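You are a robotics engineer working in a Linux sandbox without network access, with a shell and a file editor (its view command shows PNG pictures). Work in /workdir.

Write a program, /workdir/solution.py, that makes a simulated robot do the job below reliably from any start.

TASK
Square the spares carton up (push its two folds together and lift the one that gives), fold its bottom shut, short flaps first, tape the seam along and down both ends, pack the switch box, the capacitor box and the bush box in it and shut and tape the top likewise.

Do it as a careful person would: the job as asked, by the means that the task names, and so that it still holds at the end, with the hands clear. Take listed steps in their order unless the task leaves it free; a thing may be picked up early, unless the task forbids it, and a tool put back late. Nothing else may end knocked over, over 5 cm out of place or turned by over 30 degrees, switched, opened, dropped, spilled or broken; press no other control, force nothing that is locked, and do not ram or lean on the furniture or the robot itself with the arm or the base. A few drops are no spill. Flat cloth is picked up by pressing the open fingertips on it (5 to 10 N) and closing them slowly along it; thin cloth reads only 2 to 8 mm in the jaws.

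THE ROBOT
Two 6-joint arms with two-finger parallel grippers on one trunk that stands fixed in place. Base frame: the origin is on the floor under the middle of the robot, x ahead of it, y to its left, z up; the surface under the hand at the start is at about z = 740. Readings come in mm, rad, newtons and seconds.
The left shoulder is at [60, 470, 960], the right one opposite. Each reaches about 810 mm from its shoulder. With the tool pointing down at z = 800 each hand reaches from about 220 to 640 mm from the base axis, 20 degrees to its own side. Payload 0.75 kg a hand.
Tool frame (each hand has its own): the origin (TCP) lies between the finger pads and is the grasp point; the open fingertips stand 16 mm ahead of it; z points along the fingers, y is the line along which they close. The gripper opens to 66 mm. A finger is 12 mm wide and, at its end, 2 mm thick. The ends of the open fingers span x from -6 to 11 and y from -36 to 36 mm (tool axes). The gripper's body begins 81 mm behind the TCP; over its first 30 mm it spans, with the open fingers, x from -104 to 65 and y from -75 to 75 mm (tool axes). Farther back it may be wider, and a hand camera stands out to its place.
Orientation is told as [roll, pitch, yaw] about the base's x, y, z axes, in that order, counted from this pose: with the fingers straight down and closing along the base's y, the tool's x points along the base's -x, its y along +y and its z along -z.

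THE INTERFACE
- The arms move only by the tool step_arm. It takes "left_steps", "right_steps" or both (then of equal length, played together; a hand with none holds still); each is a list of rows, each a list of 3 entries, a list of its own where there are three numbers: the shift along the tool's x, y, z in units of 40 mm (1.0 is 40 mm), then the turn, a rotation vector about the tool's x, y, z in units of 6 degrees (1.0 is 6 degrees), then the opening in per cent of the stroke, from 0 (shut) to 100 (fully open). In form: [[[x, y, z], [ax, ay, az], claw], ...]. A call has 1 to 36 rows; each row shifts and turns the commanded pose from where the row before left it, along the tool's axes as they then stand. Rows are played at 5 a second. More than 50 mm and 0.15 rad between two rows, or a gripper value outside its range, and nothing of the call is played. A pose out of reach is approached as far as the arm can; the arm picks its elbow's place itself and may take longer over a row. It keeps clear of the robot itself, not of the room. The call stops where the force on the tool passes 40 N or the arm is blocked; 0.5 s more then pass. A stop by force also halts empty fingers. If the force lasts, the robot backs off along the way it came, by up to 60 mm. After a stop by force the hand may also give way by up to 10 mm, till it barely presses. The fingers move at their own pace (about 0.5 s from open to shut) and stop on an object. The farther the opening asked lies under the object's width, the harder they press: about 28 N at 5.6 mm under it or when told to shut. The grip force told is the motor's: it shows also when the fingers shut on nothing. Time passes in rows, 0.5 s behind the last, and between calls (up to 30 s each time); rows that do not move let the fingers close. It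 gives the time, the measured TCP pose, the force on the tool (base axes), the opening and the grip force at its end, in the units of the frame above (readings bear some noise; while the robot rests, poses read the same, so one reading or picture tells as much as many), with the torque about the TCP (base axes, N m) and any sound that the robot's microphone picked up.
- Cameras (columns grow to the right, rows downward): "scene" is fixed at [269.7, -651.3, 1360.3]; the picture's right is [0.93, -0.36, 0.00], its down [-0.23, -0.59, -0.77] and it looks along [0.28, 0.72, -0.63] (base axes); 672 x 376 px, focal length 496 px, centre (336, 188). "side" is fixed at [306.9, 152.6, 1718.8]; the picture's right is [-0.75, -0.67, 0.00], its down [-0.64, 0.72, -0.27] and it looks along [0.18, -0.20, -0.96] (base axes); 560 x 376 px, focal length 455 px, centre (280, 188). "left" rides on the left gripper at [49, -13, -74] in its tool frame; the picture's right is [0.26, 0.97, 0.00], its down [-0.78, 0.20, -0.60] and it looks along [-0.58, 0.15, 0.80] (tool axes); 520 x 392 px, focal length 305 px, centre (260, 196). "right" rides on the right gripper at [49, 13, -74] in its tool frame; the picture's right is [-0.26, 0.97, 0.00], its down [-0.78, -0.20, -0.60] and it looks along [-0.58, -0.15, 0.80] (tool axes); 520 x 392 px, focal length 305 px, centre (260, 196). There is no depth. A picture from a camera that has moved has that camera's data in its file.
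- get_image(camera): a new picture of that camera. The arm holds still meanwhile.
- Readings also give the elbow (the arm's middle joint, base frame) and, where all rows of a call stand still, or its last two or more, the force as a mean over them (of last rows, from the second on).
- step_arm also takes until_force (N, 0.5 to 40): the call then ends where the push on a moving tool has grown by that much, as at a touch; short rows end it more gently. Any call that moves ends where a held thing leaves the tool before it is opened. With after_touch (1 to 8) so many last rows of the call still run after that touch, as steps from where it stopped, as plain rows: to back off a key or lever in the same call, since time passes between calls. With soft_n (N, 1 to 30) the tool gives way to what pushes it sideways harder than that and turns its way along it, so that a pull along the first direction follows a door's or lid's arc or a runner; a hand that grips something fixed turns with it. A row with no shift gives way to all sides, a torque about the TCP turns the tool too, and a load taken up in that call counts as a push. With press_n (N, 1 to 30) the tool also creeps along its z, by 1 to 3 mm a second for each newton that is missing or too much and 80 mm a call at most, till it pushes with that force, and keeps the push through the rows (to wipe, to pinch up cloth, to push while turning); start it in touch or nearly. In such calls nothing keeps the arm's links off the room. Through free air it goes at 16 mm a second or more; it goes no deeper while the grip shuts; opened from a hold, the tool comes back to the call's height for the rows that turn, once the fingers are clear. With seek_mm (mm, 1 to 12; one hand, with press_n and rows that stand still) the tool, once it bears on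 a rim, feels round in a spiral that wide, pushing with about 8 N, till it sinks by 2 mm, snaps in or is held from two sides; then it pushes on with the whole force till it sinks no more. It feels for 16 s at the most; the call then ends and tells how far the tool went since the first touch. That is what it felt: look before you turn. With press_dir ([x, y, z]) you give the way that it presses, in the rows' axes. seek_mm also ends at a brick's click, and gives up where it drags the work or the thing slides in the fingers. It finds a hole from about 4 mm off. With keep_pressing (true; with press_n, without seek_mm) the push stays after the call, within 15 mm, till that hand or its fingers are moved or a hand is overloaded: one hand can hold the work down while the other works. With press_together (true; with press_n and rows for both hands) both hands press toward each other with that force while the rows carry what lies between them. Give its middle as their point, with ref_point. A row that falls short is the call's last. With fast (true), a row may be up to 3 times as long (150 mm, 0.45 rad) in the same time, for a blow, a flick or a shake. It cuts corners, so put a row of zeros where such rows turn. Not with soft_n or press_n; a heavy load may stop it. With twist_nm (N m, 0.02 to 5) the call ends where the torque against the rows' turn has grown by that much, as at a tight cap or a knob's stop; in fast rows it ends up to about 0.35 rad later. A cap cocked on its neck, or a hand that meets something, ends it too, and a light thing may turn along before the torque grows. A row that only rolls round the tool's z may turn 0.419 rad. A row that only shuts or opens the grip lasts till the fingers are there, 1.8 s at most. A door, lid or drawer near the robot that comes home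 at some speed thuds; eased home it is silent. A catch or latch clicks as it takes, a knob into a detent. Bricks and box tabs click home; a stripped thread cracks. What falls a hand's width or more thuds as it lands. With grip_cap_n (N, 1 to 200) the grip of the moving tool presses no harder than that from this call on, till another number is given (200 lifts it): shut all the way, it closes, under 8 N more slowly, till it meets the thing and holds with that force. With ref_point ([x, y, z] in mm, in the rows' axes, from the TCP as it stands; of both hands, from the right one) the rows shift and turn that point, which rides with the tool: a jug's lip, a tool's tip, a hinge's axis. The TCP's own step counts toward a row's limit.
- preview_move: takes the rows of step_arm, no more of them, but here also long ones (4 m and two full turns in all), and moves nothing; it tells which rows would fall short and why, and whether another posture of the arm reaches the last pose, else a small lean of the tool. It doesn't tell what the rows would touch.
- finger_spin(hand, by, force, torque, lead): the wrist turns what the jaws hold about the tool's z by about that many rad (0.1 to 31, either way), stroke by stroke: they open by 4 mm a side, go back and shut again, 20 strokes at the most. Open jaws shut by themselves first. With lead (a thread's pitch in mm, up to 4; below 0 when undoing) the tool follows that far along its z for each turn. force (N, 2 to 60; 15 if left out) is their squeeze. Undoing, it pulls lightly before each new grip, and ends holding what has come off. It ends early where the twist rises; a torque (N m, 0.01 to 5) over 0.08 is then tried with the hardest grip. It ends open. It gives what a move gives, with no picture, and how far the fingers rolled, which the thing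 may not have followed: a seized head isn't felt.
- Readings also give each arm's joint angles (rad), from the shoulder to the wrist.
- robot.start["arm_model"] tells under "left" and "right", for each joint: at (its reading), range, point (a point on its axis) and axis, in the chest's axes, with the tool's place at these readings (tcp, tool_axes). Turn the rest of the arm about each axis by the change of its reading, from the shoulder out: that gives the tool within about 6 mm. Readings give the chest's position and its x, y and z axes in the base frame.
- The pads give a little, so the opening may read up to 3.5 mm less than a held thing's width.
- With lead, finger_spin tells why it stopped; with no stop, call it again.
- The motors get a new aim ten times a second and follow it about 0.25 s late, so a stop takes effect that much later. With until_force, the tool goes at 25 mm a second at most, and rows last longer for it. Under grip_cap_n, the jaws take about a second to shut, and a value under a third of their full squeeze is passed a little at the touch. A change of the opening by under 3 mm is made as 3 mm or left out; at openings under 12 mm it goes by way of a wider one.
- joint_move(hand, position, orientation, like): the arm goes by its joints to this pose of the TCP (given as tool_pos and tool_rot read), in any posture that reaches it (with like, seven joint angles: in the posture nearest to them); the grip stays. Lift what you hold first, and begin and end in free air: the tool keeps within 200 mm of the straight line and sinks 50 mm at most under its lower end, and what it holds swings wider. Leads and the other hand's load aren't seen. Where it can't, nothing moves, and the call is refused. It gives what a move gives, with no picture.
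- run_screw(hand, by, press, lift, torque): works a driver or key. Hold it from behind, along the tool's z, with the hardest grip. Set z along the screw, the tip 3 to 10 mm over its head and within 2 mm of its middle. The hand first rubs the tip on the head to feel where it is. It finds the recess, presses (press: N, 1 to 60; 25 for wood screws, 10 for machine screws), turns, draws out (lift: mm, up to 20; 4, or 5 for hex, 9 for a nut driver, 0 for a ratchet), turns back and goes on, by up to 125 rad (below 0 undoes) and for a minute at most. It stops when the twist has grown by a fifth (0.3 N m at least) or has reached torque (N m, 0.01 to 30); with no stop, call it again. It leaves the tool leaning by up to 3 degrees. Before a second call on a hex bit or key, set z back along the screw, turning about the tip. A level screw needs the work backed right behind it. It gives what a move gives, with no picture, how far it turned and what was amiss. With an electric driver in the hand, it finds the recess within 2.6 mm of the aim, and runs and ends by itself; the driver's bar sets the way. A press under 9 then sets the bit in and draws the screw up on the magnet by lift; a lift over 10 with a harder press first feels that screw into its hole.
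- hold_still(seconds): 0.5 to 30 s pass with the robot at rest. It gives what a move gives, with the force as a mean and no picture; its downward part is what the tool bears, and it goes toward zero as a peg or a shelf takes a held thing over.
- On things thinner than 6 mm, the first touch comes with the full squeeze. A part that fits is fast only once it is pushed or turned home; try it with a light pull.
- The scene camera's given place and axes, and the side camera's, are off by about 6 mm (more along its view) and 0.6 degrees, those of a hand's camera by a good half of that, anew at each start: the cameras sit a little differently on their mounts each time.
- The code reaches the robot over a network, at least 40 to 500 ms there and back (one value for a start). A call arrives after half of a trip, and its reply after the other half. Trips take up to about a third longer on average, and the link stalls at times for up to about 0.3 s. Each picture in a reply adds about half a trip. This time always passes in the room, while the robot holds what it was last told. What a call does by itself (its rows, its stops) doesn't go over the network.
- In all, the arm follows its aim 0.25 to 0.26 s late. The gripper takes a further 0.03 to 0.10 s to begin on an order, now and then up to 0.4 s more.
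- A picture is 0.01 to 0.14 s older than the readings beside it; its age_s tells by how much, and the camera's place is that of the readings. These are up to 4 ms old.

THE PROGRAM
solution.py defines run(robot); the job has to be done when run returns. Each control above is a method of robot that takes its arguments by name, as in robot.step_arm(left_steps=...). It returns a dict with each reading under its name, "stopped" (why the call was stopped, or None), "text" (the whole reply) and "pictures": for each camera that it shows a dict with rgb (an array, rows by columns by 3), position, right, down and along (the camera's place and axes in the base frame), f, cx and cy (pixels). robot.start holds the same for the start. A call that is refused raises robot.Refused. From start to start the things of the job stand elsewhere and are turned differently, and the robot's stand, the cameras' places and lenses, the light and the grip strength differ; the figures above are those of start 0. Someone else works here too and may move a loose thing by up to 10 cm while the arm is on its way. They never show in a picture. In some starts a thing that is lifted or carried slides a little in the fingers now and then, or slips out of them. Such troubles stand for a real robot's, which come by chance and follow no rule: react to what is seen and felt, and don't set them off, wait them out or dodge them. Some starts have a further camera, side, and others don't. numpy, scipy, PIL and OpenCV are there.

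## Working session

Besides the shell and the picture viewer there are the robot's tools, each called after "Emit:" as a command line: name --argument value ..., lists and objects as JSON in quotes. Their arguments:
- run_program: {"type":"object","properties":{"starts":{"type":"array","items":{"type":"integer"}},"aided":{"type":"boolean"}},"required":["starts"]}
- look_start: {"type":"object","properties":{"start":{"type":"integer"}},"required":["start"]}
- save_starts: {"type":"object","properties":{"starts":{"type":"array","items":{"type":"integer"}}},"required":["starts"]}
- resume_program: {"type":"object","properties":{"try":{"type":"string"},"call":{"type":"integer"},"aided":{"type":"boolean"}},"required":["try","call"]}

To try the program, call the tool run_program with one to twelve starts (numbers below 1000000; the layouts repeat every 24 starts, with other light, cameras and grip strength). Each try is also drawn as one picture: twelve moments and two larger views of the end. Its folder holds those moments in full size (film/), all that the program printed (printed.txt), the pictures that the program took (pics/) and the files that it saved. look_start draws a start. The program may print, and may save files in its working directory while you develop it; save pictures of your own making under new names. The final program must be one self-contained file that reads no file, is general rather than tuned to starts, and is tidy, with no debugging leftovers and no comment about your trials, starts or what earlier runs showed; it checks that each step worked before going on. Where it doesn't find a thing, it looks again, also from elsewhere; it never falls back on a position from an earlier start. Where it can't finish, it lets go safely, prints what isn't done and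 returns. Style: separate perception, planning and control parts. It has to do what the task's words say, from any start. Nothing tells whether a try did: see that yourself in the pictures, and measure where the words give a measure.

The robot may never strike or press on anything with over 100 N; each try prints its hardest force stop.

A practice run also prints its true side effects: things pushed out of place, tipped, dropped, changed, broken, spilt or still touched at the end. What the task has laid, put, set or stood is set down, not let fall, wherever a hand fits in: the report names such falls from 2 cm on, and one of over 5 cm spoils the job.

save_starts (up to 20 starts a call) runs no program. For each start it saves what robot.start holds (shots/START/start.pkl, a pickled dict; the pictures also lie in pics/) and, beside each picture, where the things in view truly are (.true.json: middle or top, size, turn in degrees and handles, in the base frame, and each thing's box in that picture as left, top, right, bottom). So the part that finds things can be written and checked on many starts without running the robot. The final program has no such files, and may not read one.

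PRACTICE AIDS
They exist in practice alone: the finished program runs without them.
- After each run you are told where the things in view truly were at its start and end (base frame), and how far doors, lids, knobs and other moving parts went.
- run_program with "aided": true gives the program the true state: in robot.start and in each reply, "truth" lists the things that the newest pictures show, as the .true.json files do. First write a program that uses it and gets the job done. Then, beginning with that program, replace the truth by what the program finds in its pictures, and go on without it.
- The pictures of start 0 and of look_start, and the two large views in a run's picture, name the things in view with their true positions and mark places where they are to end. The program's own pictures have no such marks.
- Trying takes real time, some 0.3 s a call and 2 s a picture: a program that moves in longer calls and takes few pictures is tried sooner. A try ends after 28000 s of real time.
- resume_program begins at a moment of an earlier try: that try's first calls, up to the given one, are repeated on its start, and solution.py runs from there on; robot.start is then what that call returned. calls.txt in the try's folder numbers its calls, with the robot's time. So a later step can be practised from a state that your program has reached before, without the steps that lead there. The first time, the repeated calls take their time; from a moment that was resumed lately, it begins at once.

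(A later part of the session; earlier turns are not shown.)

```bash
cd /workdir; wc -l src/*.py dev/job.py; cat solution.py; cat dev/job.py
```

```text
   84 src/p1_base.py
  369 src/p2_control.py
  199 src/p3_views.py
  111 src/p3b_fit.py
   31 src/p4_flat.py
  130 src/p5_carton.py
  133 src/p6_things.py
   77 src/p7_eyes.py
  115 src/p7b_scene.py
  202 src/p8_plans.py
  340 src/p9_job.py
   83 src/p9b_run.py
   92 dev/job.py
 1966 total
import sys; sys.path.insert(0,'/workdir/dev')
from job import *
def run(robot):
    go(robot)
"""the real job with logging, dumps and resuming; the truth (if given) is only logged"""
from aid import *
import dbg,resource
class DEyes(Eyes):
    def view(s,camera):
        if DRY: return s.control.picture(camera)
        v=Eyes.view(s,camera); s.F=getattr(s,'F',set())|s.control.fresh; return v
    def views(s,hands=('left','right')):
        s.F=set(); V=Eyes.views(s,hands); s.control.fresh=s.F
        fs=[f.function for f in __import__('inspect').stack()[1:6] if f.function not in('look_at','look_down','views','<genexpr>','<dictcomp>')]
        if s.calibration: dump(s.control,fs[0]+('_'+fs[1] if fs[0]=='confirm_carton' else ''),V)
        return V
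class NB:
    def __init__(s,b): s.truth,s.fresh=b.truth,b.fresh
    def pic(s,*a): pass
class DScene(Scene):
    def survey(s):
        b=s.control
        if DRY:
            for j in s.eyes.SURVEY: b.swing({n:Goal(*h.arm.pose(vec(*j)),66) for n,h in b.hands.items()},rest=3)
            s.eyes.look_down({"left": vec(450, 270, TABLE), "right": vec(450, -350, TABLE)}); s.eyes.look_at(vec(430,-40,740))
            s.flat=true_flat(b); s.gun=lying_gun(b); s.boxes={k:true_box(b,k) for k in BOXES}; s.tray=Box.tray_under(s.boxes.values()); print('PLACES',flat_place(s),opening_place(s)); return
        sv=s.eyes.survey
        def survey():
            m,sd=sv(); f=FlatCarton.find(m); b.keep['cal']={n:s.eyes.calibration.errors(n) for n in s.eyes.calibration.slices}
            if 'spares carton' in b.truth:
                t=true_flat(b); a=f.yaw-t.yaw; A=turn(Z,a); b.keep['gauge']=(A,f.middle-A@t.middle,a); print('CAL gauge',f.middle-t.middle,round(a,1))
                b.note(dict(truth=list(b.truth.values())))
            dump(b,'survey',m+sd); s.eyes.calibration=Cal(b.keep['cal']); return m,sd
        s.eyes.survey=survey; Scene.survey(s); del s.eyes.survey
        print('FLAT',I(s.flat.middle[:2]),round(s.flat.yaw,1),round(s.flat.likeness,2)); s.tell_gun(); [s.tell_box(k) for k in BOXES]; b.save(); print('PLACES',flat_place(s),opening_place(s))
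    def tell_gun(s):
        g=s.gun; t='red tape gun' in s.control.truth and lying_gun(s.control)
        print('GUN',I(g.origin[:2]),round(bearing(g.frame[:,0]),1),round(g.likeness,2),*(['err',I((g.origin-t.origin)[:2])] if t else []))
    def tell_box(s,k,x=None):
        x=x or s.boxes[k]; t=k.name in s.control.truth and true_box(s.control,k)
        print('BOX',k.name,I(x.top),round(x.yaw),round(x.likeness,2),*(['err',I(x.top-t.top),round(wrap(x.yaw-t.yaw,180))] if t else []))
    def look(s):
        if DRY:
            if s.outcomes: s.carton,s.flat,s.outcomes=s.outcomes[0],None,[]; s.taped=s.carton.sealed
            elif s.flat: s.flat=FlatCarton(*flat_place(s)[:2],0)
            s.eyes.look_at(s.carton.centre if s.carton else s.flat.middle,0,s.carton.u if s.taped else 0*Z); return
        Scene.look(s)
        if s.flat: print('SEE flat',I(s.flat.middle[:2]),round(s.flat.yaw,1),round(s.flat.likeness,2))
        else:
            c=s.carton; e=''
            try: t=true_carton(NB(s.control),c); e=f'err {I([c.x-t.x,c.y-t.y,c.yaw-t.yaw,c.shear-t.shear])} {I(np.subtract(c.flaps,t.flaps))}'
            except Exception: pass
            print('SEE',said(c),'closed'*bool(c.closed),'TAPED'*bool(s.taped),f'L{c.likeness:.2f}',e)
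        s.control.save()
    def confirm_flat(s): DRY or Scene.confirm_flat(s)
    def confirm_carton(s): DRY or Scene.confirm_carton(s)
    def confirm_gun(s):
        try: DRY or Scene.confirm_gun(s)
        finally: s.tell_gun()
    def confirm_box(s,k):
        try: DRY or Scene.confirm_box(s,k)
        finally: s.tell_box(k)
    def confirm_packed(s,k):
        if DRY: s.packed.append(s.boxes.pop(k)); return
        Scene.confirm_packed(s,k); s.tell_box(k,s.packed[-1])
    def measure_grip(s):
        if DRY: return
        Scene.measure_grip(s); g=gun_in_hand(42); print('GRIP',I(g.frame.T@(s.held.origin-g.origin)),I(np.degrees(rotvec(g.frame.T@s.held.frame))),round(s.held.likeness,2))
class DWorker(Worker):
    def span(s):
        d=(372 if np.linalg.norm(s.control.right.push)<21.5 else 350) if DRY else Worker.span(s); print('span',round(d)); return d
def setup(robot,run=None,n=0):
    b=Control(robot,run,n)
    if not run: b.keep['fixed']={k:dict(position=v['position']) for k,v in robot.start['pictures'].items() if k not in os.environ.get('NOCAM','')}
    e=DEyes(b,b.keep['fixed']); S=DScene(b,e); b.job=S; b.obstacles=S.obstacles; W=DWorker(b,S)
    if run:
        e.calibration=Cal(b.keep['cal']); S.__dict__.update(b.keep.get('job',{})); S.boxes={k:Box(k,x.top,x.yaw) for k in BOXES for kk,x in S.boxes.items() if kk.name==k.name}; S.hold(S.held)
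    return b,S,W
class Enough(Exception): pass
def go(robot,run=None,n=0,until=None,first=None):
    b,S,W=setup(robot,run,n); ns=dbg.next_step
    def step(scene,worker):
        x=ns(scene,worker)
        if x:
            print('STEP',x[0],'from call',b.n,f"t{b.r['t']:.0f}")
            if until and until(x[0],S): raise Enough
        return x
    dbg.next_step=step
    try:
        if not run: S.survey()
        if first: first(b,S,W)
        work_through(S,W); print('DONE',f"t{b.r['t']:.0f}")
    except Enough: pass
    except Exception as e:
        print('FAILED',''.join(traceback.format_exception(e)[-6:]))
    print('CPU',round(time.process_time()),'MB',resource.getrusage(0).ru_maxrss//1024)
```

```bash
cd /workdir; cat src/p9_job.py
```

```text
# ---------------------------------------------------------------------------
# Control: the pieces of work.
# ---------------------------------------------------------------------------

class Worker:
    def __init__(self, control, scene):
        self.control, self.scene = control, scene
        self.move, self.swing, self.carried = control.move, control.swing, None

    def withdraw(self):
        """Takes the hands off the work after a mishap, and sets down what they still carry."""
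        hands = self.control.hands
        if not 17 < hands["right"].opening < 30:
            self.scene.hold(None)
        if self.carried and abs(hands["left"].opening - self.carried.size[1] + 1.5) > 4:
            self.carry(None)
        for _ in range(3):
            with suppress(Mishap):
                self.move({name: Goal(hand.p, hand.R, hand.gap if hand.load.weight else min(hand.opening + 12, FULL_GAP))
                           for name, hand in hands.items()}, rest=3)
                self.move({name: [Goal(hand.p - 15 * hand.R[:, 2] + 10 * Z, hand.R),
                                  Goal(hand.p - 15 * hand.R[:, 2] + np.clip(960 - hand.p[2], 70, 170) * Z, hand.R)]
                           for name, hand in hands.items() if hand.p[2] < 1020} or {"left": hands["left"].goal}, 12)
                break
        if self.scene.held:
            self.return_gun()
        if self.carried:
            self.return_box()

    # Squaring up

    def drag_flat(self, place):
        hands = partial(on_flat, self.scene.flat, place)
        self.swing(path(hands(0, 70), hands(0, 12), hands(1, 12)))
        self.move(hands(0, 40))
        self.scene.confirm_flat()
        self.move(hands(0, 32))
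        self.move(hands(0, 12, 9), 6, rest=2)
        self.move(path(*[hands(share, 12, 9) for share in np.linspace(0, 1, 5)]), 10)
        self.move(hands(1, 60))

    def open_flat(self):
        """Pushes the folds together, lifts the right one, and follows it up as the carton gives."""
        def folds(left, right, rise, *rest):
            return at_folds(flat.middle + left * along + Z, flat.middle - right * along + rise * Z, *rest)

        def opened(shear, force=3):
            share = np.interp(shear, (45, 85), (0, 1))
            left = (1 - share) * (flat.middle + 185 * along) + share * (place + 113 * Y) + 8 * Z
            right = left + vec(0, -229 - 150 * cos(shear), 150 * sin(shear) - 16)
            return at_folds(left, right, force, np.interp(shear, (45, 85), (28, 36)) * vec(1, 0) + (0, -8), 0)

        flat, place = self.scene.flat, opening_place(self.scene)
        along = turn(Z, flat.yaw) @ Y
        high = {name: goal._replace(p=goal.p + 60 * Z) for name, goal in folds(198, 198, 2, 0, (16, 12), 0).items()}
        self.swing(path(high, opened(88)))
        self.scene.confirm_flat()
        self.scene.expect(*[Carton(*place[:2], 0, True, False, shear) for shear in (38, 26, 50)])
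        self.move(folds(197, 197, 2, 0, (16, 12)), 10)
        self.move(path(folds(186, 186, 2, 2, (18, 14)), folds(187, 187, 2, 9, (18, 14))), 3, rest=2)
        self.move(path(folds(187, 185, 38, 10, (22, 11)), folds(187, 185, 38, 12, (29, 5))), 5, 3)
        if self.span() < 364:
            raise Mishap("the fingers lost the folds")
        self.move(folds(187, 185, 38, 21, (29, 5)), 6, 3, rest=4)
        for force, *leans in ((19, 30, 3), (22, 30, 3), (22, 30, -4), (23, 34, -10), (23, 34, 8), (23, 25, 0)):
            self.move(folds(187, 179, 72, force, leans), 7, 3, rest=2)
            if self.span() < 365:
                break
        else:
            self.move(path(folds(187, 185, 38, 9, (22, 11)), folds(187, 187, 3, 8, (18, 14))), 5, 3)
            raise Mishap("the folds did not give")
        self.move(path(*[opened(shear) for shear in (45, 60, 75, 90)]), 10, 4)
        self.control.wait(3)
        left = opened(90, 0)["left"]
        rights = [at_tip(place + vec(0, -116 - 150 * cos(shear), 150 * sin(shear) - 8), leaning(-1, -4))
                  for shear in (70, 50, 36)]
        self.move({"right": rights + [rights[-1]._replace(p=rights[-1].p + vec(0, -15, 15)),
                                      rights[-1]._replace(p=rights[-1].p + vec(0, 0, 100))],
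                   "left": [left] * 3 + [left._replace(p=left.p + vec(0, 25, 20)),
                                         left._replace(p=left.p + vec(0, 35, 90))]}, 15)
        self.scene.done()

    def span(self):
        return np.linalg.norm(self.control.left.tip - self.control.right.tip)

    def crease_walls(self):
        """Folds the walls as far past square as they go, from where they spring back to square."""
        def corner(*how):
            return {"right": over_corner(carton, *how)}

        carton = self.scene.carton
        start = carton.shear
        self.swing({"right": [over_corner(carton, start, off=15, up=55), over_corner(carton, 136)],
                    "left": [at_left_fold(carton, 35, 50), at_left_fold(carton)]})
        self.scene.confirm_carton()
        self.scene.expect(*[carton.but(shear=shear) for shear in (89, 75, 60)])
        self.move({"right": over_corner(carton, start, off=15, up=2),
                   "left": at_left_fold(carton, 12, 0, 1)}, 10)
        self.move(corner(start, 3) | {"left": at_left_fold(carton, 0, 0, 2)}, 6)
        self.move(path(*[corner(*how) for how in ((45, 4, 1), (58, 4, 1), (70, 5, 2), (85, 6, 4), (95, 6, 8),
                                                  (102, 4, 17)) if how[0] > start]), 8, rest=2)
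        self.move({"left": [at_left_fold(carton, 35, 35), at_left_fold(carton, 140, 150, 0, 30)]})
        self.move(path(corner(110, 3, 17), corner(120, 2, 16), corner(130, 1, 16), corner(137, 1, 16)), 8)
        self.control.wait(4)
        self.move(path(corner(120, 0, 4), corner(100, 0, 2), corner(90, 0, 0, 15), corner(90, 0, 0, 15, 70)), 10)
        self.scene.done()

    # Turning the carton

    def stand_up(self):
        """Pinches both short flaps of the lying carton and sets it on its other end."""
        def tipped(share):
            centre = carton.centre + (goal.centre - carton.centre) * share
            centre[2] = TABLE + 22 + max(78 * cos(90 * share) + height * sin(90 * share), 93 + (height - 78) * share)
            return by_short_flaps(centre, carton.yaw + (goal.yaw - carton.yaw) * share, 90 * share, 0, force=0.6)

        def lying(gap, back=0, up=0):
            return by_short_flaps(carton.centre + up * Z, carton.yaw, 0, gap, back)

        def standing(gap, up=0):
            return by_short_flaps(goal.centre + up * Z, goal.yaw, 90, gap)

        carton = self.scene.carton
        goal, height = Carton(*FOLDING_POSE, False, carton.closed), Carton.standing_height(carton.closed)
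        arc = [tipped(share) for share in np.linspace(0, 1, 7)]
        self.swing(path(lying(50, 65, 90), lying(50, 65), lying(50), *arc, standing(0)))
        self.move(lying(50, 65))
        self.scene.confirm_carton()
        self.scene.expect(goal)
        self.move(lying(50), 15)
        self.move(lying(0), rest=3)
        self.move(path(*arc), 20, 5)
        self.move(standing(0, -2), 7)
        self.move(standing(40), rest=2)
        self.move(standing(40, 68))
        self.scene.done()

    def lay_down(self):
        """Takes the standing carton between the fingertips and lays it over with its upper end away."""
        def tipped(share):
            centre = carton.centre + (end - carton.centre) * share
            centre[2] = TABLE + 22 + max(123 * cos(90 * share) + 78 * sin(90 * share), 125 - 38 * share)
            return by_end_walls(centre, carton.yaw * (1 - share), 90 * share, 11)

        def standing(force, off=0, up=0):
            return by_end_walls(carton.centre + up * Z, carton.yaw, 0, force, off)

        def lying(force, off=0, up=0, back=0):
            return by_end_walls(end + up * Z - back * X, 0, 90, force, off)

        carton, end = self.scene.carton, LYING_PLACE + 78.5 * Z
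        arc = [tipped(share) for share in np.linspace(0, 1, 7)]
        self.swing(path(standing(0, 40, 25), standing(0), *arc, lying(0), lying(0, 40, 70)))
        self.scene.confirm_carton()
        self.scene.expect(Carton(*LYING_PLACE[:2], 0, True, True))
        self.move(standing(0, 15))
        self.move(path(standing(1), standing(11)), 6, rest=2)
        self.move(arc[0], 10)
        self.move(path(*arc[1:], lying(11, 0, 10)), 15)
        self.move(lying(11, 0, -2), 5)
        self.move(path(lying(0, 15), lying(0, 40, 70), lying(0, 30, 150, 40)), 12)
        self.scene.done()

    def slide(self, pose):
        start = self.scene.carton
        stations = [start.but(x=x, y=y, yaw=yaw) for x, y, yaw in np.linspace((start.x, start.y, start.yaw), pose, 7)]
        carrying = [at_end_edges(station, 7) for station in stations]
        self.swing(path(at_end_edges(start, 0, 14, 52), *carrying, at_end_edges(stations[-1], 0, 14, 50)))
        self.scene.confirm_carton()
        self.scene.expect(stations[-1])
        self.move(at_end_edges(start, 0, 13), 15)
        self.move(path(at_end_edges(start, 1), carrying[0]), 5)
        self.move(path(*carrying[1:]), 10, 4)
        self.move(path(at_end_edges(stations[-1], 0, 12), at_end_edges(stations[-1], 0, 14, 50)), 12)
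        self.scene.done()

    # Flaps

    def approach_flaps(self, goals, flaps):
        self.swing(path(*goals))
        self.scene.confirm_carton()
        self.scene.expect(self.scene.carton.but(flaps=flaps))
        self.move(goals[1])

    def spread(self, long):
        carton = self.scene.carton
        goals = spreading(carton, long)
        self.approach_flaps(goals, (*carton.flaps[:2], -53, -53) if long else (-53, -53, *carton.flaps[2:]))
        self.move(path(*goals[2:]), 10)
        self.control.wait(3)
        self.control.lift(100)
        self.scene.done()

    def fold_shorts(self):
        goals = folding_shorts(self.scene.carton)
        self.approach_flaps(goals, (81, 81, *self.scene.carton.flaps[2:]))
        self.move(path(*goals[2:]), 10)
        self.control.wait(8)
        self.move(path(*[{name: Goal(goal.p, goal.R) for name, goal in goals[i].items()} for i in (-3, -5, -6)]), 15)
        self.control.lift(70)
        self.scene.done()

    def fold_longs(self):
        """The long flaps catch on the short ones at first, and work past them under a steady push."""
        def lag(goal):
            left, right = self.control.left.p - goal["left"].p, self.control.right.p - goal["right"].p
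            return (left - right) @ carton.v

        carton = self.scene.carton
        goals = folding_longs(carton)
        self.approach_flaps(goals, (87, 87, 52, 52))
        self.move(path(*goals[2:6]), 10)
        for goal in goals[6:9]:
            self.move(goal, 5)
            for _ in range(5):
                if lag(goal) > 18:
                    self.control.wait(3)
        if lag(goals[8]) > 30:
            raise Mishap("the long flaps are caught on the short ones")
        self.move(path(*goals[9:]), 8)
        self.control.wait(8)
        self.control.lift(90)
        self.scene.done()

    # Tape

    def tape(self):
        self.take_gun()
        self.lay_tape()
        self.return_gun()

    def take_gun(self):
        """Grips the handle lightly and raises it until it rests against the hand, then grips hard."""
        def hand(*how):
            return {"right": over_handle(self.scene.gun, roll, *how)}

        roll = handle_roll(self.control.right, self.scene.gun)
        self.swing(path(hand(45, 10, 50), hand(0, 0, 50), hand(45, 14, 0, 25), hand(95, 26, 0, 30)))
        self.scene.confirm_gun()
        self.move(hand(0, 0, 50), 10)
        self.move(hand(0, 0, 0), rest=5, grip_cap_n=10)
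        self.scene.hold(gun_in_hand(50))
        with suppress(Slip):
            self.move(path(hand(25, 6, 0, 8), hand(45, 14, 0, 25)), 8, rest=2)
        self.move(hand(45, 14, 0, 25), rest=2, grip_cap_n=200)
        self.scene.hold(gun_in_hand(42))
        if not 17 < self.control.right.opening < 25:
            raise Mishap("the handle is not square in the jaws")
        self.move(hand(95, 26, 0, 30), 14)

    def return_gun(self):
        def hand(up, pitch, gap):
            return {"right": over_handle(self.scene.gun, roll, up, pitch, gap)}

        roll = handle_roll(self.control.right, self.scene.gun)
        self.swing(path(hand(95, 26, 0), hand(0, 0, 0)), 25, 5)
        self.move(hand(35, 12, 0), 20)
        self.move(path(hand(17, 6, 0), hand(0, 0, 0)), 7)
        self.scene.hold(None)
        self.move(hand(0, 0, 50), rest=2)
        self.move(hand(50, 10, 50))

    def lay_tape(self):
        """One strip: up the right end wall, along the seam, down the left end wall, and cut off."""
        def roll(*stations, step=6):
            goals = [rolling(carton, self.scene.held, *station) for station in stations]
            self.move({"right": [goal._replace(p=goal.p + trim) for goal in goals]}, step, 4)
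            miss = self.scene.held.moved(*goals[-1][:2]).origin - self.scene.held.moved(right.p, right.R).origin
            trim[:] += 0.7 * (carton.v * (miss @ carton.v) if trim.any() else miss)

        def left(place, *stations, step=20):
            self.move({"left": [place(carton, *station) for station in stations]}, step)

        carton, right, trim = self.scene.carton, self.control.right, np.zeros(3)
        self.swing({"left": [on_long_flaps(carton, 70, 85), on_long_flaps(carton, 70, 0)]})
        self.scene.confirm_carton()
        left(on_long_flaps, (70, 42), (70, 15, 8), (70, 2, 14), step=8)
        self.scene.expect(carton.but(flaps=(90,) * 4))
        self.scene.done()
        self.swing({"right": [rolling(carton, self.scene.held, *station) for station in (
            (-180, 20, 0), (-125, -55, -8), (-125, 14, 0), (20, 14, 20), (125, 12, 55), (125, -60, 62),
            (132, -60, 33))]}, 25, 5)
        roll((-160, -56, 0), step=18)
        self.scene.measure_grip()
        roll((-130, -56, 0), (-125, -56, 0, 5))
        roll((-125, -20, 0, 5, 1))
        roll((-125, 2, 0, 5, 1), (-125, 12, 0, 3, 1), (-122, 22, 0), (-102, 22, 0))
        roll((-101, 13.5, 0, 1, -6))
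        roll((-70, 13.5, 0, 1, -6), (-30, 13.5, 3, 1, -6), (0, 13.5, 5, 1, -6), step=9)
        left(on_long_flaps, (70, 5), (110, 60), (170, 80), step=15)
        self.swing({"left": [beside_seam(carton, 100, 55), beside_seam(carton, 0, 1)]})
        roll((40, 13.5, 22, 1, -6), (80, 13.5, 42, 1, -6), step=10)
        left(beside_seam, (50, 45), (0, 20), (0, 2, 12))
        roll((116, 13.5, 54, 1, -6))
        roll((119, 16, 55), (142, 12, 55), (142, -4, 55))
        roll((129, -4, 55), (125, -4, 55, -4.5))
        roll((125, -55, 55, -4.5, -1))
        roll((128, -48, 33, -4.5))
        roll((130, -40, 24, -4.5))
        roll((155, -44, 28), (165, 50, 25), (120, 130, 15), step=15)
        left(beside_seam, (0, 30), (100, 70))
        roll((0, 110, 0), step=25)

    # Packing

    def pack(self, kind):
        def placing(*how):
            return {"left": in_carton(self.scene.carton, kind, *how)}

        def picking(height, gap):
            return {"left": above_box(self.scene.boxes[kind], height, gap)}

        self.swing(path(picking(130, FULL_GAP), picking(0, FULL_GAP), picking(170, FULL_GAP), placing(175), placing(0)))
        self.move(picking(45, FULL_GAP))
        self.scene.confirm_box(kind)
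        self.move(path(picking(30, FULL_GAP), picking(0, FULL_GAP)), 10)
        self.move(picking(0, kind.size[1] - 8), rest=3)
        if abs(self.control.left.opening - kind.size[1] + 1.5) > 4:
            raise Mishap(f"the {kind.name} is not square in the jaws")
        self.carry(kind)
        self.move(path(picking(170, None), placing(175), placing(30)))
        self.move(placing(0), 8)
        self.carry(None)
        self.move(placing(0, kind.size[1] + 7), rest=2)
        self.move(placing(170))
        self.scene.confirm_packed(kind)

    def carry(self, kind):
        self.carried, self.control.left.load = kind, Load([(0, 0, 15, 42)], 0.8) if kind else Load()

    def return_box(self):
        def over(height, gap=None):
            return {"left": above_box(box, height, gap)}

        box = self.scene.boxes[self.carried]
        self.move(path(over(170), over(25)))
        self.move(over(0), 8)
        self.carry(None)
        self.move(over(0, FULL_GAP), rest=2)
        self.move(over(130))
```

```bash
cd /workdir; cat src/p1_base.py src/p2_control.py
```

```text
from collections import Counter, namedtuple
from contextlib import suppress
from functools import cached_property, partial
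from itertools import product

import cv2
import numpy as np
from scipy import ndimage
from scipy.optimize import least_squares
from scipy.spatial.transform import Rotation

# ---------------------------------------------------------------------------
# Geometry. Millimetres, degrees (joints in radians) and newtons; base frame.
# ---------------------------------------------------------------------------

X, Y, Z = np.eye(3)
SIDES = (("left", 1), ("right", -1))


class Trouble(Exception):
    """A step cannot be carried through."""


class Mishap(Trouble):
    """An attempt was cut short; another one may work."""


class Slip(Mishap):
    """The robot felt a held thing go."""


class OutOfReach(Mishap):
    """The robot could not take a pose on the way."""


def vec(*values):
    return np.array(values, float)


def unit(v):
    return v / np.linalg.norm(v)


def sin(degrees):
    return np.sin(np.radians(degrees))


def cos(degrees):
    return np.cos(np.radians(degrees))


def tan(degrees):
    return np.tan(np.radians(degrees))


def bearing(v):
    return np.degrees(np.arctan2(v[1], v[0]))


def wrap(degrees, period=360):
    return (degrees + period / 2) % period - period / 2


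def from_rotvec(v):
    return Rotation.from_rotvec(v).as_matrix()


def rotvec(R):
    return Rotation.from_matrix(R).as_rotvec()


def turn(axis, degrees):
    return from_rotvec(unit(axis) * np.radians(degrees))


def angle_between(R1, R2):
    return np.degrees(np.linalg.norm(rotvec(R1.T @ R2)))


def axes(z, x=None, y=None):
    """Axes (as columns) with the given z, and x or y as near as can be to the given one."""
    z = unit(z)
    x = np.cross(y, z) if x is None else x - z * (z @ x)
    return np.column_stack([unit(x), np.cross(z, unit(x)), z])


# ---------------------------------------------------------------------------
# Control: arm model and motion of the two hands.
# ---------------------------------------------------------------------------

Goal = namedtuple("Goal", "p R gap push", defaults=(None, np.zeros(3)))
Goal.__doc__ = "A TCP pose, the opening in mm (None keeps it) and the force the hand exerts there."

FINGERTIP = vec(0, 0, 16)
FULL_GAP = 66.0
CAMERA_PLACE, CAMERA_AIM = vec(49, -13, -74), vec(-0.44, 0.10, 0.89)
WAY_SHARES = np.linspace(0, 1, 21)

Block = namedtuple("Block", "centre axes half")
Load = namedtuple("Load", "balls weight centre contact", defaults=((), 0, np.zeros(3), np.zeros(3)))
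Load.__doc__ = "What a hand carries, in its axes: balls that cover it, its weight, and where it meets the work."


def at_tip(p, R, gap=None, push=np.zeros(3)):
    return Goal(p - R @ FINGERTIP, R, gap, push)


def leaning(side, lean):
    """Fingers down and side by side along x, the hand leaning to its own side with its camera outward."""
    return axes(vec(0, -side * sin(lean), -cos(lean)), x=side * Y)


def block_between(low, high):
    return Block((vec(*low) + high) / 2, np.eye(3), (vec(*high) - low) / 2)


def distance_to(block, points):
    outside = np.abs((points - block.centre) @ block.axes) - block.half
    return np.linalg.norm(np.maximum(outside, 0), axis=-1) + np.minimum(outside.max(axis=-1), 0)


def apart(centres_a, radii_a, centres_b, radii_b):
    """The least gap between two sets of balls."""
    distances = np.linalg.norm(centres_a[..., None, :] - centres_b[..., None, :, :], axis=-1)
    return (distances - radii_a[:, None] - radii_b).min(axis=(-2, -1))


class Arm:
    """Kinematics of one arm, and how far its soft joints give."""

    LIMITS = np.array([[-3.054, 3.054], [-1.815, 1.222], [0.035, 3.107],
                       [-3.054, 3.054], [-1.833, 2.199], [-3.054, 3.054]])
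    UPPER, FORE, HAND = vec(59.55, 0, 300), 300.0, 199.7
    STIFFNESS = vec(85, 254, 259, 51, 330, 50)
    FRICTION = vec(4.0, 10.5, 7.0, 3.0, 2.0, 4.0) / 1000
    SAG = vec(0, 2.7, -1.0, 0, 2.0, 0) / 1000

    def __init__(self, side):
        self.shoulder = vec(60, 470 * side, 960)
        self.sense = -side
        self.offsets = np.zeros(6)

    def chain(self, q):
        """TCP position, tool axes, and a point and the direction of each joint's axis."""
        def about_z(a):
            c, s = np.cos(a), self.sense * np.sin(a)
            return np.array([[c, -s, 0], [s, c, 0], [0, 0, 1]])

        def about_y(a):
            c, s = np.cos(a), np.sin(a)
            return np.array([[c, 0, s], [0, 1, 0], [-s, 0, c]])

        base = about_z(q[0])
        fore = base @ about_y(q[1] + q[2])
        rolled = fore @ about_z(q[3])
        tool = rolled @ about_y(q[4]) @ about_z(q[5])
        elbow = self.shoulder + base @ about_y(q[1]) @ self.UPPER
        wrist = elbow + self.FORE * fore[:, 2]
        points = np.array([self.shoulder, self.shoulder, elbow, wrist, wrist, wrist])
        directions = np.array([self.sense * Z, base[:, 1], base[:, 1], self.sense * fore[:, 2],
                               rolled[:, 1], self.sense * tool[:, 2]])
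        return wrist + self.HAND * tool[:, 2], tool, points, directions

    def pose(self, q):
        return self.chain(q)[:2]

    def postures(self, p, R):
        """Both wrist postures for a pose."""
        w = p - self.HAND * R[:, 2] - self.shoulder
        upper, offset = np.linalg.norm(self.UPPER), np.arctan2(self.UPPER[0], self.UPPER[2])
        bend = np.arccos(np.clip((w @ w - upper ** 2 - self.FORE ** 2) / (2 * upper * self.FORE), -1, 1))
        lift = (np.arctan2(np.hypot(w[0], w[1]), w[2]) - offset
                - np.arctan2(self.FORE * np.sin(bend), upper + self.FORE * np.cos(bend)))
        q = vec(self.sense * np.arctan2(w[1], w[0]), lift, bend + offset, 0, 0, 0)
        M = self.pose(q)[1].T @ R
        return [np.r_[q[:3], self.sense * np.arctan2(k * M[1, 2], k * M[0, 2]),
                      k * np.arccos(np.clip(M[2, 2], -1, 1)),
                      self.sense * np.arctan2(k * M[2, 1], -k * M[2, 0])] for k in (1, -1)]

    def follow(self, start, p, R):
        """Joint angles near `start` for a pose; damped, so a straight wrist is passed smoothly."""
        q, damping = start, 100.0
        for _ in range(4):
            at, tool, points, directions = self.chain(q)
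            J = np.vstack([np.cross(directions, at - points).T, 100 * directions.T])
            error = np.r_[p - at, 100 * rotvec(R @ tool.T)]
            step = np.linalg.solve(J.T @ J + damping * np.eye(6), J.T @ error - damping * (q - start))
            low, high = self.LIMITS.T + self.offsets
            q = np.clip(q + step * min(1, 0.4 / (np.abs(step).max() + 1e-9)), low + 0.03, high - 0.03)
            q[2] = max(q[2], 0.4)
        return q

    def wrist_way(self, start, end):
        """Even steps of the joints; where the wrist has to pass straight, its two rolls pause meanwhile."""
        even = start + (end - start) * WAY_SHARES[:, None]
        if start[4] * end[4] < 0:
            share = np.round(20 * np.clip(start[4] / (start[4] - end[4]), 0.3, 0.7)) / 20
            rolls = np.interp(WAY_SHARES, (0, share - 0.1, share + 0.1, 1), (0, share, share, 1))
            even[:, 3:] = start[3:] + (end - start)[3:] * rolls[:, None]
            even[:, 4] = np.interp(WAY_SHARES, (0, share - 0.1, share + 0.1, 1),
                                   (start[4], 0.33 * np.sign(start[4]), 0.33 * np.sign(end[4]), end[4]))
        return even

    def way(self, start, end, bulge):
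        """Joint angles from start to end, with the TCP going straight or along a bow."""
        first, last = self.pose(start)[0], self.pose(end)[0]
        way = []
        for k, even in zip(WAY_SHARES, self.wrist_way(start, end)):
            q, aim = even.copy(), first + (last - first) * k + bulge * (4 * k * (1 - k)) ** 0.7
            for _ in range(4):
                at, _, points, directions = self.chain(q)
                J = np.cross(directions, at - points)[:3].T
                step = np.linalg.solve(J.T @ J + 900 * np.eye(3), J.T @ (aim - at) - 900 * (q - even)[:3])
                q[:3] = np.clip(q[:3] + np.clip(step, -0.4, 0.4), (-3, -1.75, 0.45), (3, 1.12, 2.98))
            way.append(q)
        return np.array(way)

    def room(self, q):
        """Distance in radians from the joint limits, the stretched elbow and the straight wrist."""
        low, high = self.LIMITS.T + self.offsets
        return min((q - low).min(), (high - q).min(), q[2] - 0.35, abs(q[4]) - 0.12)

    def as_read(self, q):
        """The pose that the robot takes these true joint angles for."""
        return self.pose(q - self.offsets)

    def give(self, q, forces=()):
        """By how much the joints yield to gravity and to forces that the hand exerts at points in its axes."""
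        p, tool, points, directions = self.chain(q)
        torque = np.zeros(6)
        for force, point in forces:
            torque -= np.cross(directions, p + tool @ point - points) @ force
        for weight, where, joints in ((3.87, p - 100 * tool[:, 2], 6), (2.7, points[3], 3), (7.5, points[2], 2)):
            torque[:joints] -= weight * np.cross(directions, where - points)[:joints, 2]
        return torque / 1000 / self.STIFFNESS + self.SAG


class Hand:
    """What one hand was last told, and where it truly is by its last reading."""

    def __init__(self, name, side, reading):
        self.name, self.side, self.arm = name, side, Arm(side)
        self.read(reading)
        self.q, self.push, self.drag = self.joints, np.zeros(3), np.zeros(6)
        self.gap, self.load, self.adrift = FULL_GAP, Load(), False
        self.aim = (self.arm.pose(self.q - self.give(self.q, self.push))[0], np.diag([-1.0, 1, -1]))

    def read(self, reading):
        def value(key):
            return np.array(reading[f"{self.name}_{key}"], float)

        self.read_joints = value("joint angles")[[0, 1, 3, 4, 5, 6]]
        self.joints = self.read_joints + self.arm.offsets
        self.p, self.R = self.arm.pose(self.joints)
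        self.force, self.opening = value("contact_force"), float(value("opening"))

    def calibrate(self, offsets):
        self.q = self.q + offsets - self.arm.offsets
        self.arm.offsets = offsets

    def give(self, q, push):
        return self.arm.give(q, [(push, self.load.contact), (self.load.weight * Z, self.load.centre)])

    def halt(self):
        """After a stop the robot takes its pose of that moment, which isn't told, as its command."""
        self.q, self.push, self.drag = self.joints, -self.force - self.load.weight * Z, np.zeros(6)
        self.aim, self.adrift = self.arm.as_read(self.q - self.give(self.q, self.push)), True

    def settle(self):
        """At rest in free air, a wide miss is the error of the assumed command. Tells if the hand is in place."""
        p, R = self.arm.pose(self.q)
        there = np.linalg.norm(self.p - p) < 14 and np.abs(self.joints - self.q).max() < 0.3
        if self.adrift or not there:
            self.aim, self.adrift = (self.aim[0] + self.p - p, self.R @ R.T @ self.aim[1]), False
            self.q = self.joints
        return there

    def posture(self, goals):
        """The joint angles at the first goal that leave the most room along all of them, with that room."""
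        def rated(start):
            q, room = start, min(self.arm.room(start), 0.2)
            for a, b in zip(goals, goals[1:]):
                count = int(rows_between(a, b, 40, 8)) + 1
                for i in range(1, count + 1):
                    goal = blend(a, b, i / count)
                    q = self.arm.follow(q, goal.p, goal.R)
                    room = min(room, self.arm.room(q) - 0.02 * angle_between(self.arm.pose(q)[1], goal.R))
            return room - 0.004 * np.abs(start - self.q).sum() - 0.02 * (start[4] * self.q[4] < 0), start

        return max(map(rated, self.arm.postures(*goals[0][:2])), key=lambda option: option[0])

    @property
    def goal(self):
        return Goal(*self.arm.pose(self.q), self.gap, self.push)

    @property
    def tip(self):
        return self.p + self.R @ FINGERTIP

    def balls(self, q, gap=None):
        """Centres and radii of balls that cover the arm, the hand and what it carries."""
        p, R, points, _ = self.arm.chain(q)
        half = (self.gap if gap is None else gap) / 2
        fingers = [(0, s * (half + 0.6 * r), z, r) for s in (1, -1) for z, r in ((8, 8), (-20, 14), (-55, 22))]
        body = [(0, y, -96, 26) for y in (-55, -18, 18, 55)] + [
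            (-85, 0, -111, 38), (-40, 0, -130, 26), (50, -13 * self.side, -82, 22),
            (0, 0, -130, 45), (0, 0, -175, 38), (0, 0, -215, 38)]
        local = np.array(fingers + body + list(self.load.balls))
        links = np.vstack([np.linspace(points[3], points[2], 6), np.linspace(points[2], points[1], 5)[1:3]])
        return np.vstack([p + local[:, :3] @ R.T, links]), np.r_[local[:, 3], np.full(8, 36)]

    def row(self, q, gap, push):
        """The row that brings the arm to q, leading it by its sag and friction."""
        self.drag = np.clip(self.drag + (q - self.q) / 0.006, -1, 1)
        p, R = self.arm.as_read(q - self.give(q, push) + self.drag * self.arm.FRICTION)
        shift, spin = self.aim[1].T @ (p - self.aim[0]), rotvec(self.aim[1].T @ R)
        shift *= min(1, 49 / (np.linalg.norm(shift) + 1e-9))
        spin *= min(1, 0.148 / (np.linalg.norm(spin) + 1e-9))
        self.aim = (self.aim[0] + self.aim[1] @ shift, self.aim[1] @ from_rotvec(spin))
        self.q, self.gap, self.push = q, gap, push
        return [(shift / 40).tolist(), (np.degrees(spin) / 6).tolist(), float(np.clip(100 * gap / FULL_GAP, 0, 100))]


def blend(a, b, k):
    return Goal(a.p + (b.p - a.p) * k, a.R @ from_rotvec(rotvec(a.R.T @ b.R) * k),
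                a.gap if b.gap is None else b.gap, a.push + (b.push - a.push) * k)


def rows_between(a, b, step, spin):
    return max(np.linalg.norm(b.p - a.p) / step, angle_between(a.R, b.R) / spin,
               np.linalg.norm(b.push - a.push) / 5, 1)


def as_paths(paths):
    """Lists of goals of one length, by hand; a shorter one waits at its end."""
    paths = {name: goals if isinstance(goals, list) else [goals] for name, goals in paths.items()}
    length = max(len(goals) for goals in paths.values())
    return {name: goals + goals[-1:] * (length - len(goals)) for name, goals in paths.items()}


class Control:
    """Moves the hands along paths of goals and takes pictures."""

    def __init__(self, robot):
        self.robot, self.obstacles = robot, list
        self.hands = {name: Hand(name, side, robot.start) for name, side in SIDES}
        self.left, self.right = self.hands["left"], self.hands["right"]
        self.cameras = list(robot.start["pictures"])

    def call(self, control, **arguments):
        reply = getattr(self.robot, control)(**arguments)
        if "left_tool_pos" in reply:
            for hand in self.hands.values():
                hand.read(reply)
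        return reply

    def picture(self, camera):
        return self.call("get_image", camera=camera)["pictures"][camera]

    def lift(self, height, step=15):
        self.move({name: Goal(hand.goal.p + height * Z, hand.goal.R) for name, hand in self.hands.items()}, step)

    def wait(self, seconds):
        self.call("hold_still", seconds=seconds)

    def move(self, paths, step=25, spin=6, rest=1, **options):
        """Straight lines through the goals, at most `step` mm and `spin` degrees a row."""
        paths = as_paths(paths)
        last = {name: self.hands[name].goal for name in paths}
        plan = {name: [(self.hands[name].q,)] for name in paths}
        for goals in zip(*paths.values()):
            count = int(np.ceil(max(rows_between(last[name], goal, step, spin)
                                    for name, goal in zip(paths, goals)) - 0.01))
            for name, goal in zip(paths, goals):
                for i in range(1, count + 1):
                    g = blend(last[name], goal, i / count)
                    plan[name].append((self.hands[name].arm.follow(plan[name][-1][0], g.p, g.R), g.gap, g.push))
                last[name] = g
        self.play({name: states[1:] for name, states in plan.items()}, rest, **options)

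    def swing(self, paths, step=40, spin=7.5, rest=1):
        """Through free air to the first goal of each path, in the posture that suits the whole path."""
        paths = as_paths(paths)
        ends = {name: self.hands[name].posture(goals)[1] for name, goals in paths.items()}
        for _ in range(4):
            ways = self.clearest(ends)
            marks, spent = self.timing(ways, step, spin)
            plan = {}
            for name, way in ways.items():
                gap = self.hands[name].gap if paths[name][0].gap is None else paths[name][0].gap
                states = np.transpose([np.interp(marks, spent, joint) for joint in way.T])
                plan[name] = [(q, gap, np.zeros(3)) for q in states]
            try:
                self.play(plan, rest)
            except OutOfReach:
                step, spin = 0.6 * step, 0.6 * spin
                continue
            if all([self.hands[name].settle() for name in plan]):
                return
        raise Mishap("an arm does not get to its place")

    def timing(self, ways, step, spin):
        """Where the rows fall on the ways, and the ways' points, both counted in rows' worth of motion."""
        effort = np.zeros(len(WAY_SHARES) - 1)
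        for name, way in ways.items():
            poses = [Goal(*self.hands[name].arm.pose(q)) for q in way]
            effort = np.max([effort, np.abs(np.diff(way, axis=0)).max(axis=1) / 0.2,
                             [np.linalg.norm(b.p - a.p) / step for a, b in zip(poses, poses[1:])],
                             [angle_between(a.R, b.R) / spin for a, b in zip(poses, poses[1:])]], axis=0)
        spent = np.r_[0, np.cumsum(effort + 1e-6)]
        return np.linspace(0, spent[-1], int(np.ceil(spent[-1])) + 1)[1:], spent

    def clearest(self, ends):
        """Of several bows to the given joint angles, those that keep best clear of things and of each other."""
        def want(clearance, margin):
            ramp = np.minimum(clearance[0] + 120 * WAY_SHARES, clearance[-1] + 120 * WAY_SHARES[::-1])
            return (np.maximum(np.minimum(ramp, margin) - clearance, 0) ** 2).sum()

        def option(hand, bulge):
            way = hand.arm.way(hand.q, ends[hand.name], bulge) if hand.name in ends else [hand.q] * len(WAY_SHARES)
            balls = [hand.balls(q) for q in way]
            centres, radii = np.array([b[0] for b in balls]), balls[0][1]
            cost = sum(want((distance_to(block, centres) - radii).min(axis=1), 25) for block in self.obstacles())
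            return cost + 0.2 * np.linalg.norm(bulge), way, centres, radii

        def joint_cost(pair):
            (cost_a, _, *balls_a), (cost_b, _, *balls_b) = pair
            return cost_a + cost_b + want(apart(*balls_a, *balls_b), 30)

        options = {name: [] for name in self.hands}
        for bulges in ([(0, 0, 0)], [(0, 0, 60), (0, 0, 120), (0, 70, 50)],
                       [(-70, 0, 100), (0, 0, 180), (-50, 90, 130), (0, 150, 60), (70, 0, 100), (-50, -70, 130)]):
            for name, hand in self.hands.items():
                if name in ends or not options[name]:
                    options[name] += [option(hand, vec(x, hand.side * y, z)) for x, y, z in bulges]
            best = min(product(*options.values()), key=joint_cost)
            if joint_cost(best) < 60:
                break
        return {name: chosen[1] for name, chosen in zip(self.hands, best) if name in ends}

    def play(self, plan, rest, **options):
        """Sends joint states as rows."""
        plan = {name: states + states[-1:] * rest for name, states in plan.items()}
        for first in range(0, len(next(iter(plan.values()))), 36):
            steps = {name + "_steps": [self.hands[name].row(*state) for state in states[first:first + 36]]
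                     for name, states in plan.items()}
            reply = self.call("step_arm", **steps, **options)
            if reply["stopped"] or "out of reach" in reply["text"]:
                for name in plan:
                    self.hands[name].halt()
                if not reply["stopped"]:
                    raise OutOfReach("a pose is out of reach")
                raise (Slip if "left the tool" in reply["stopped"] else Mishap)(reply["stopped"])
```

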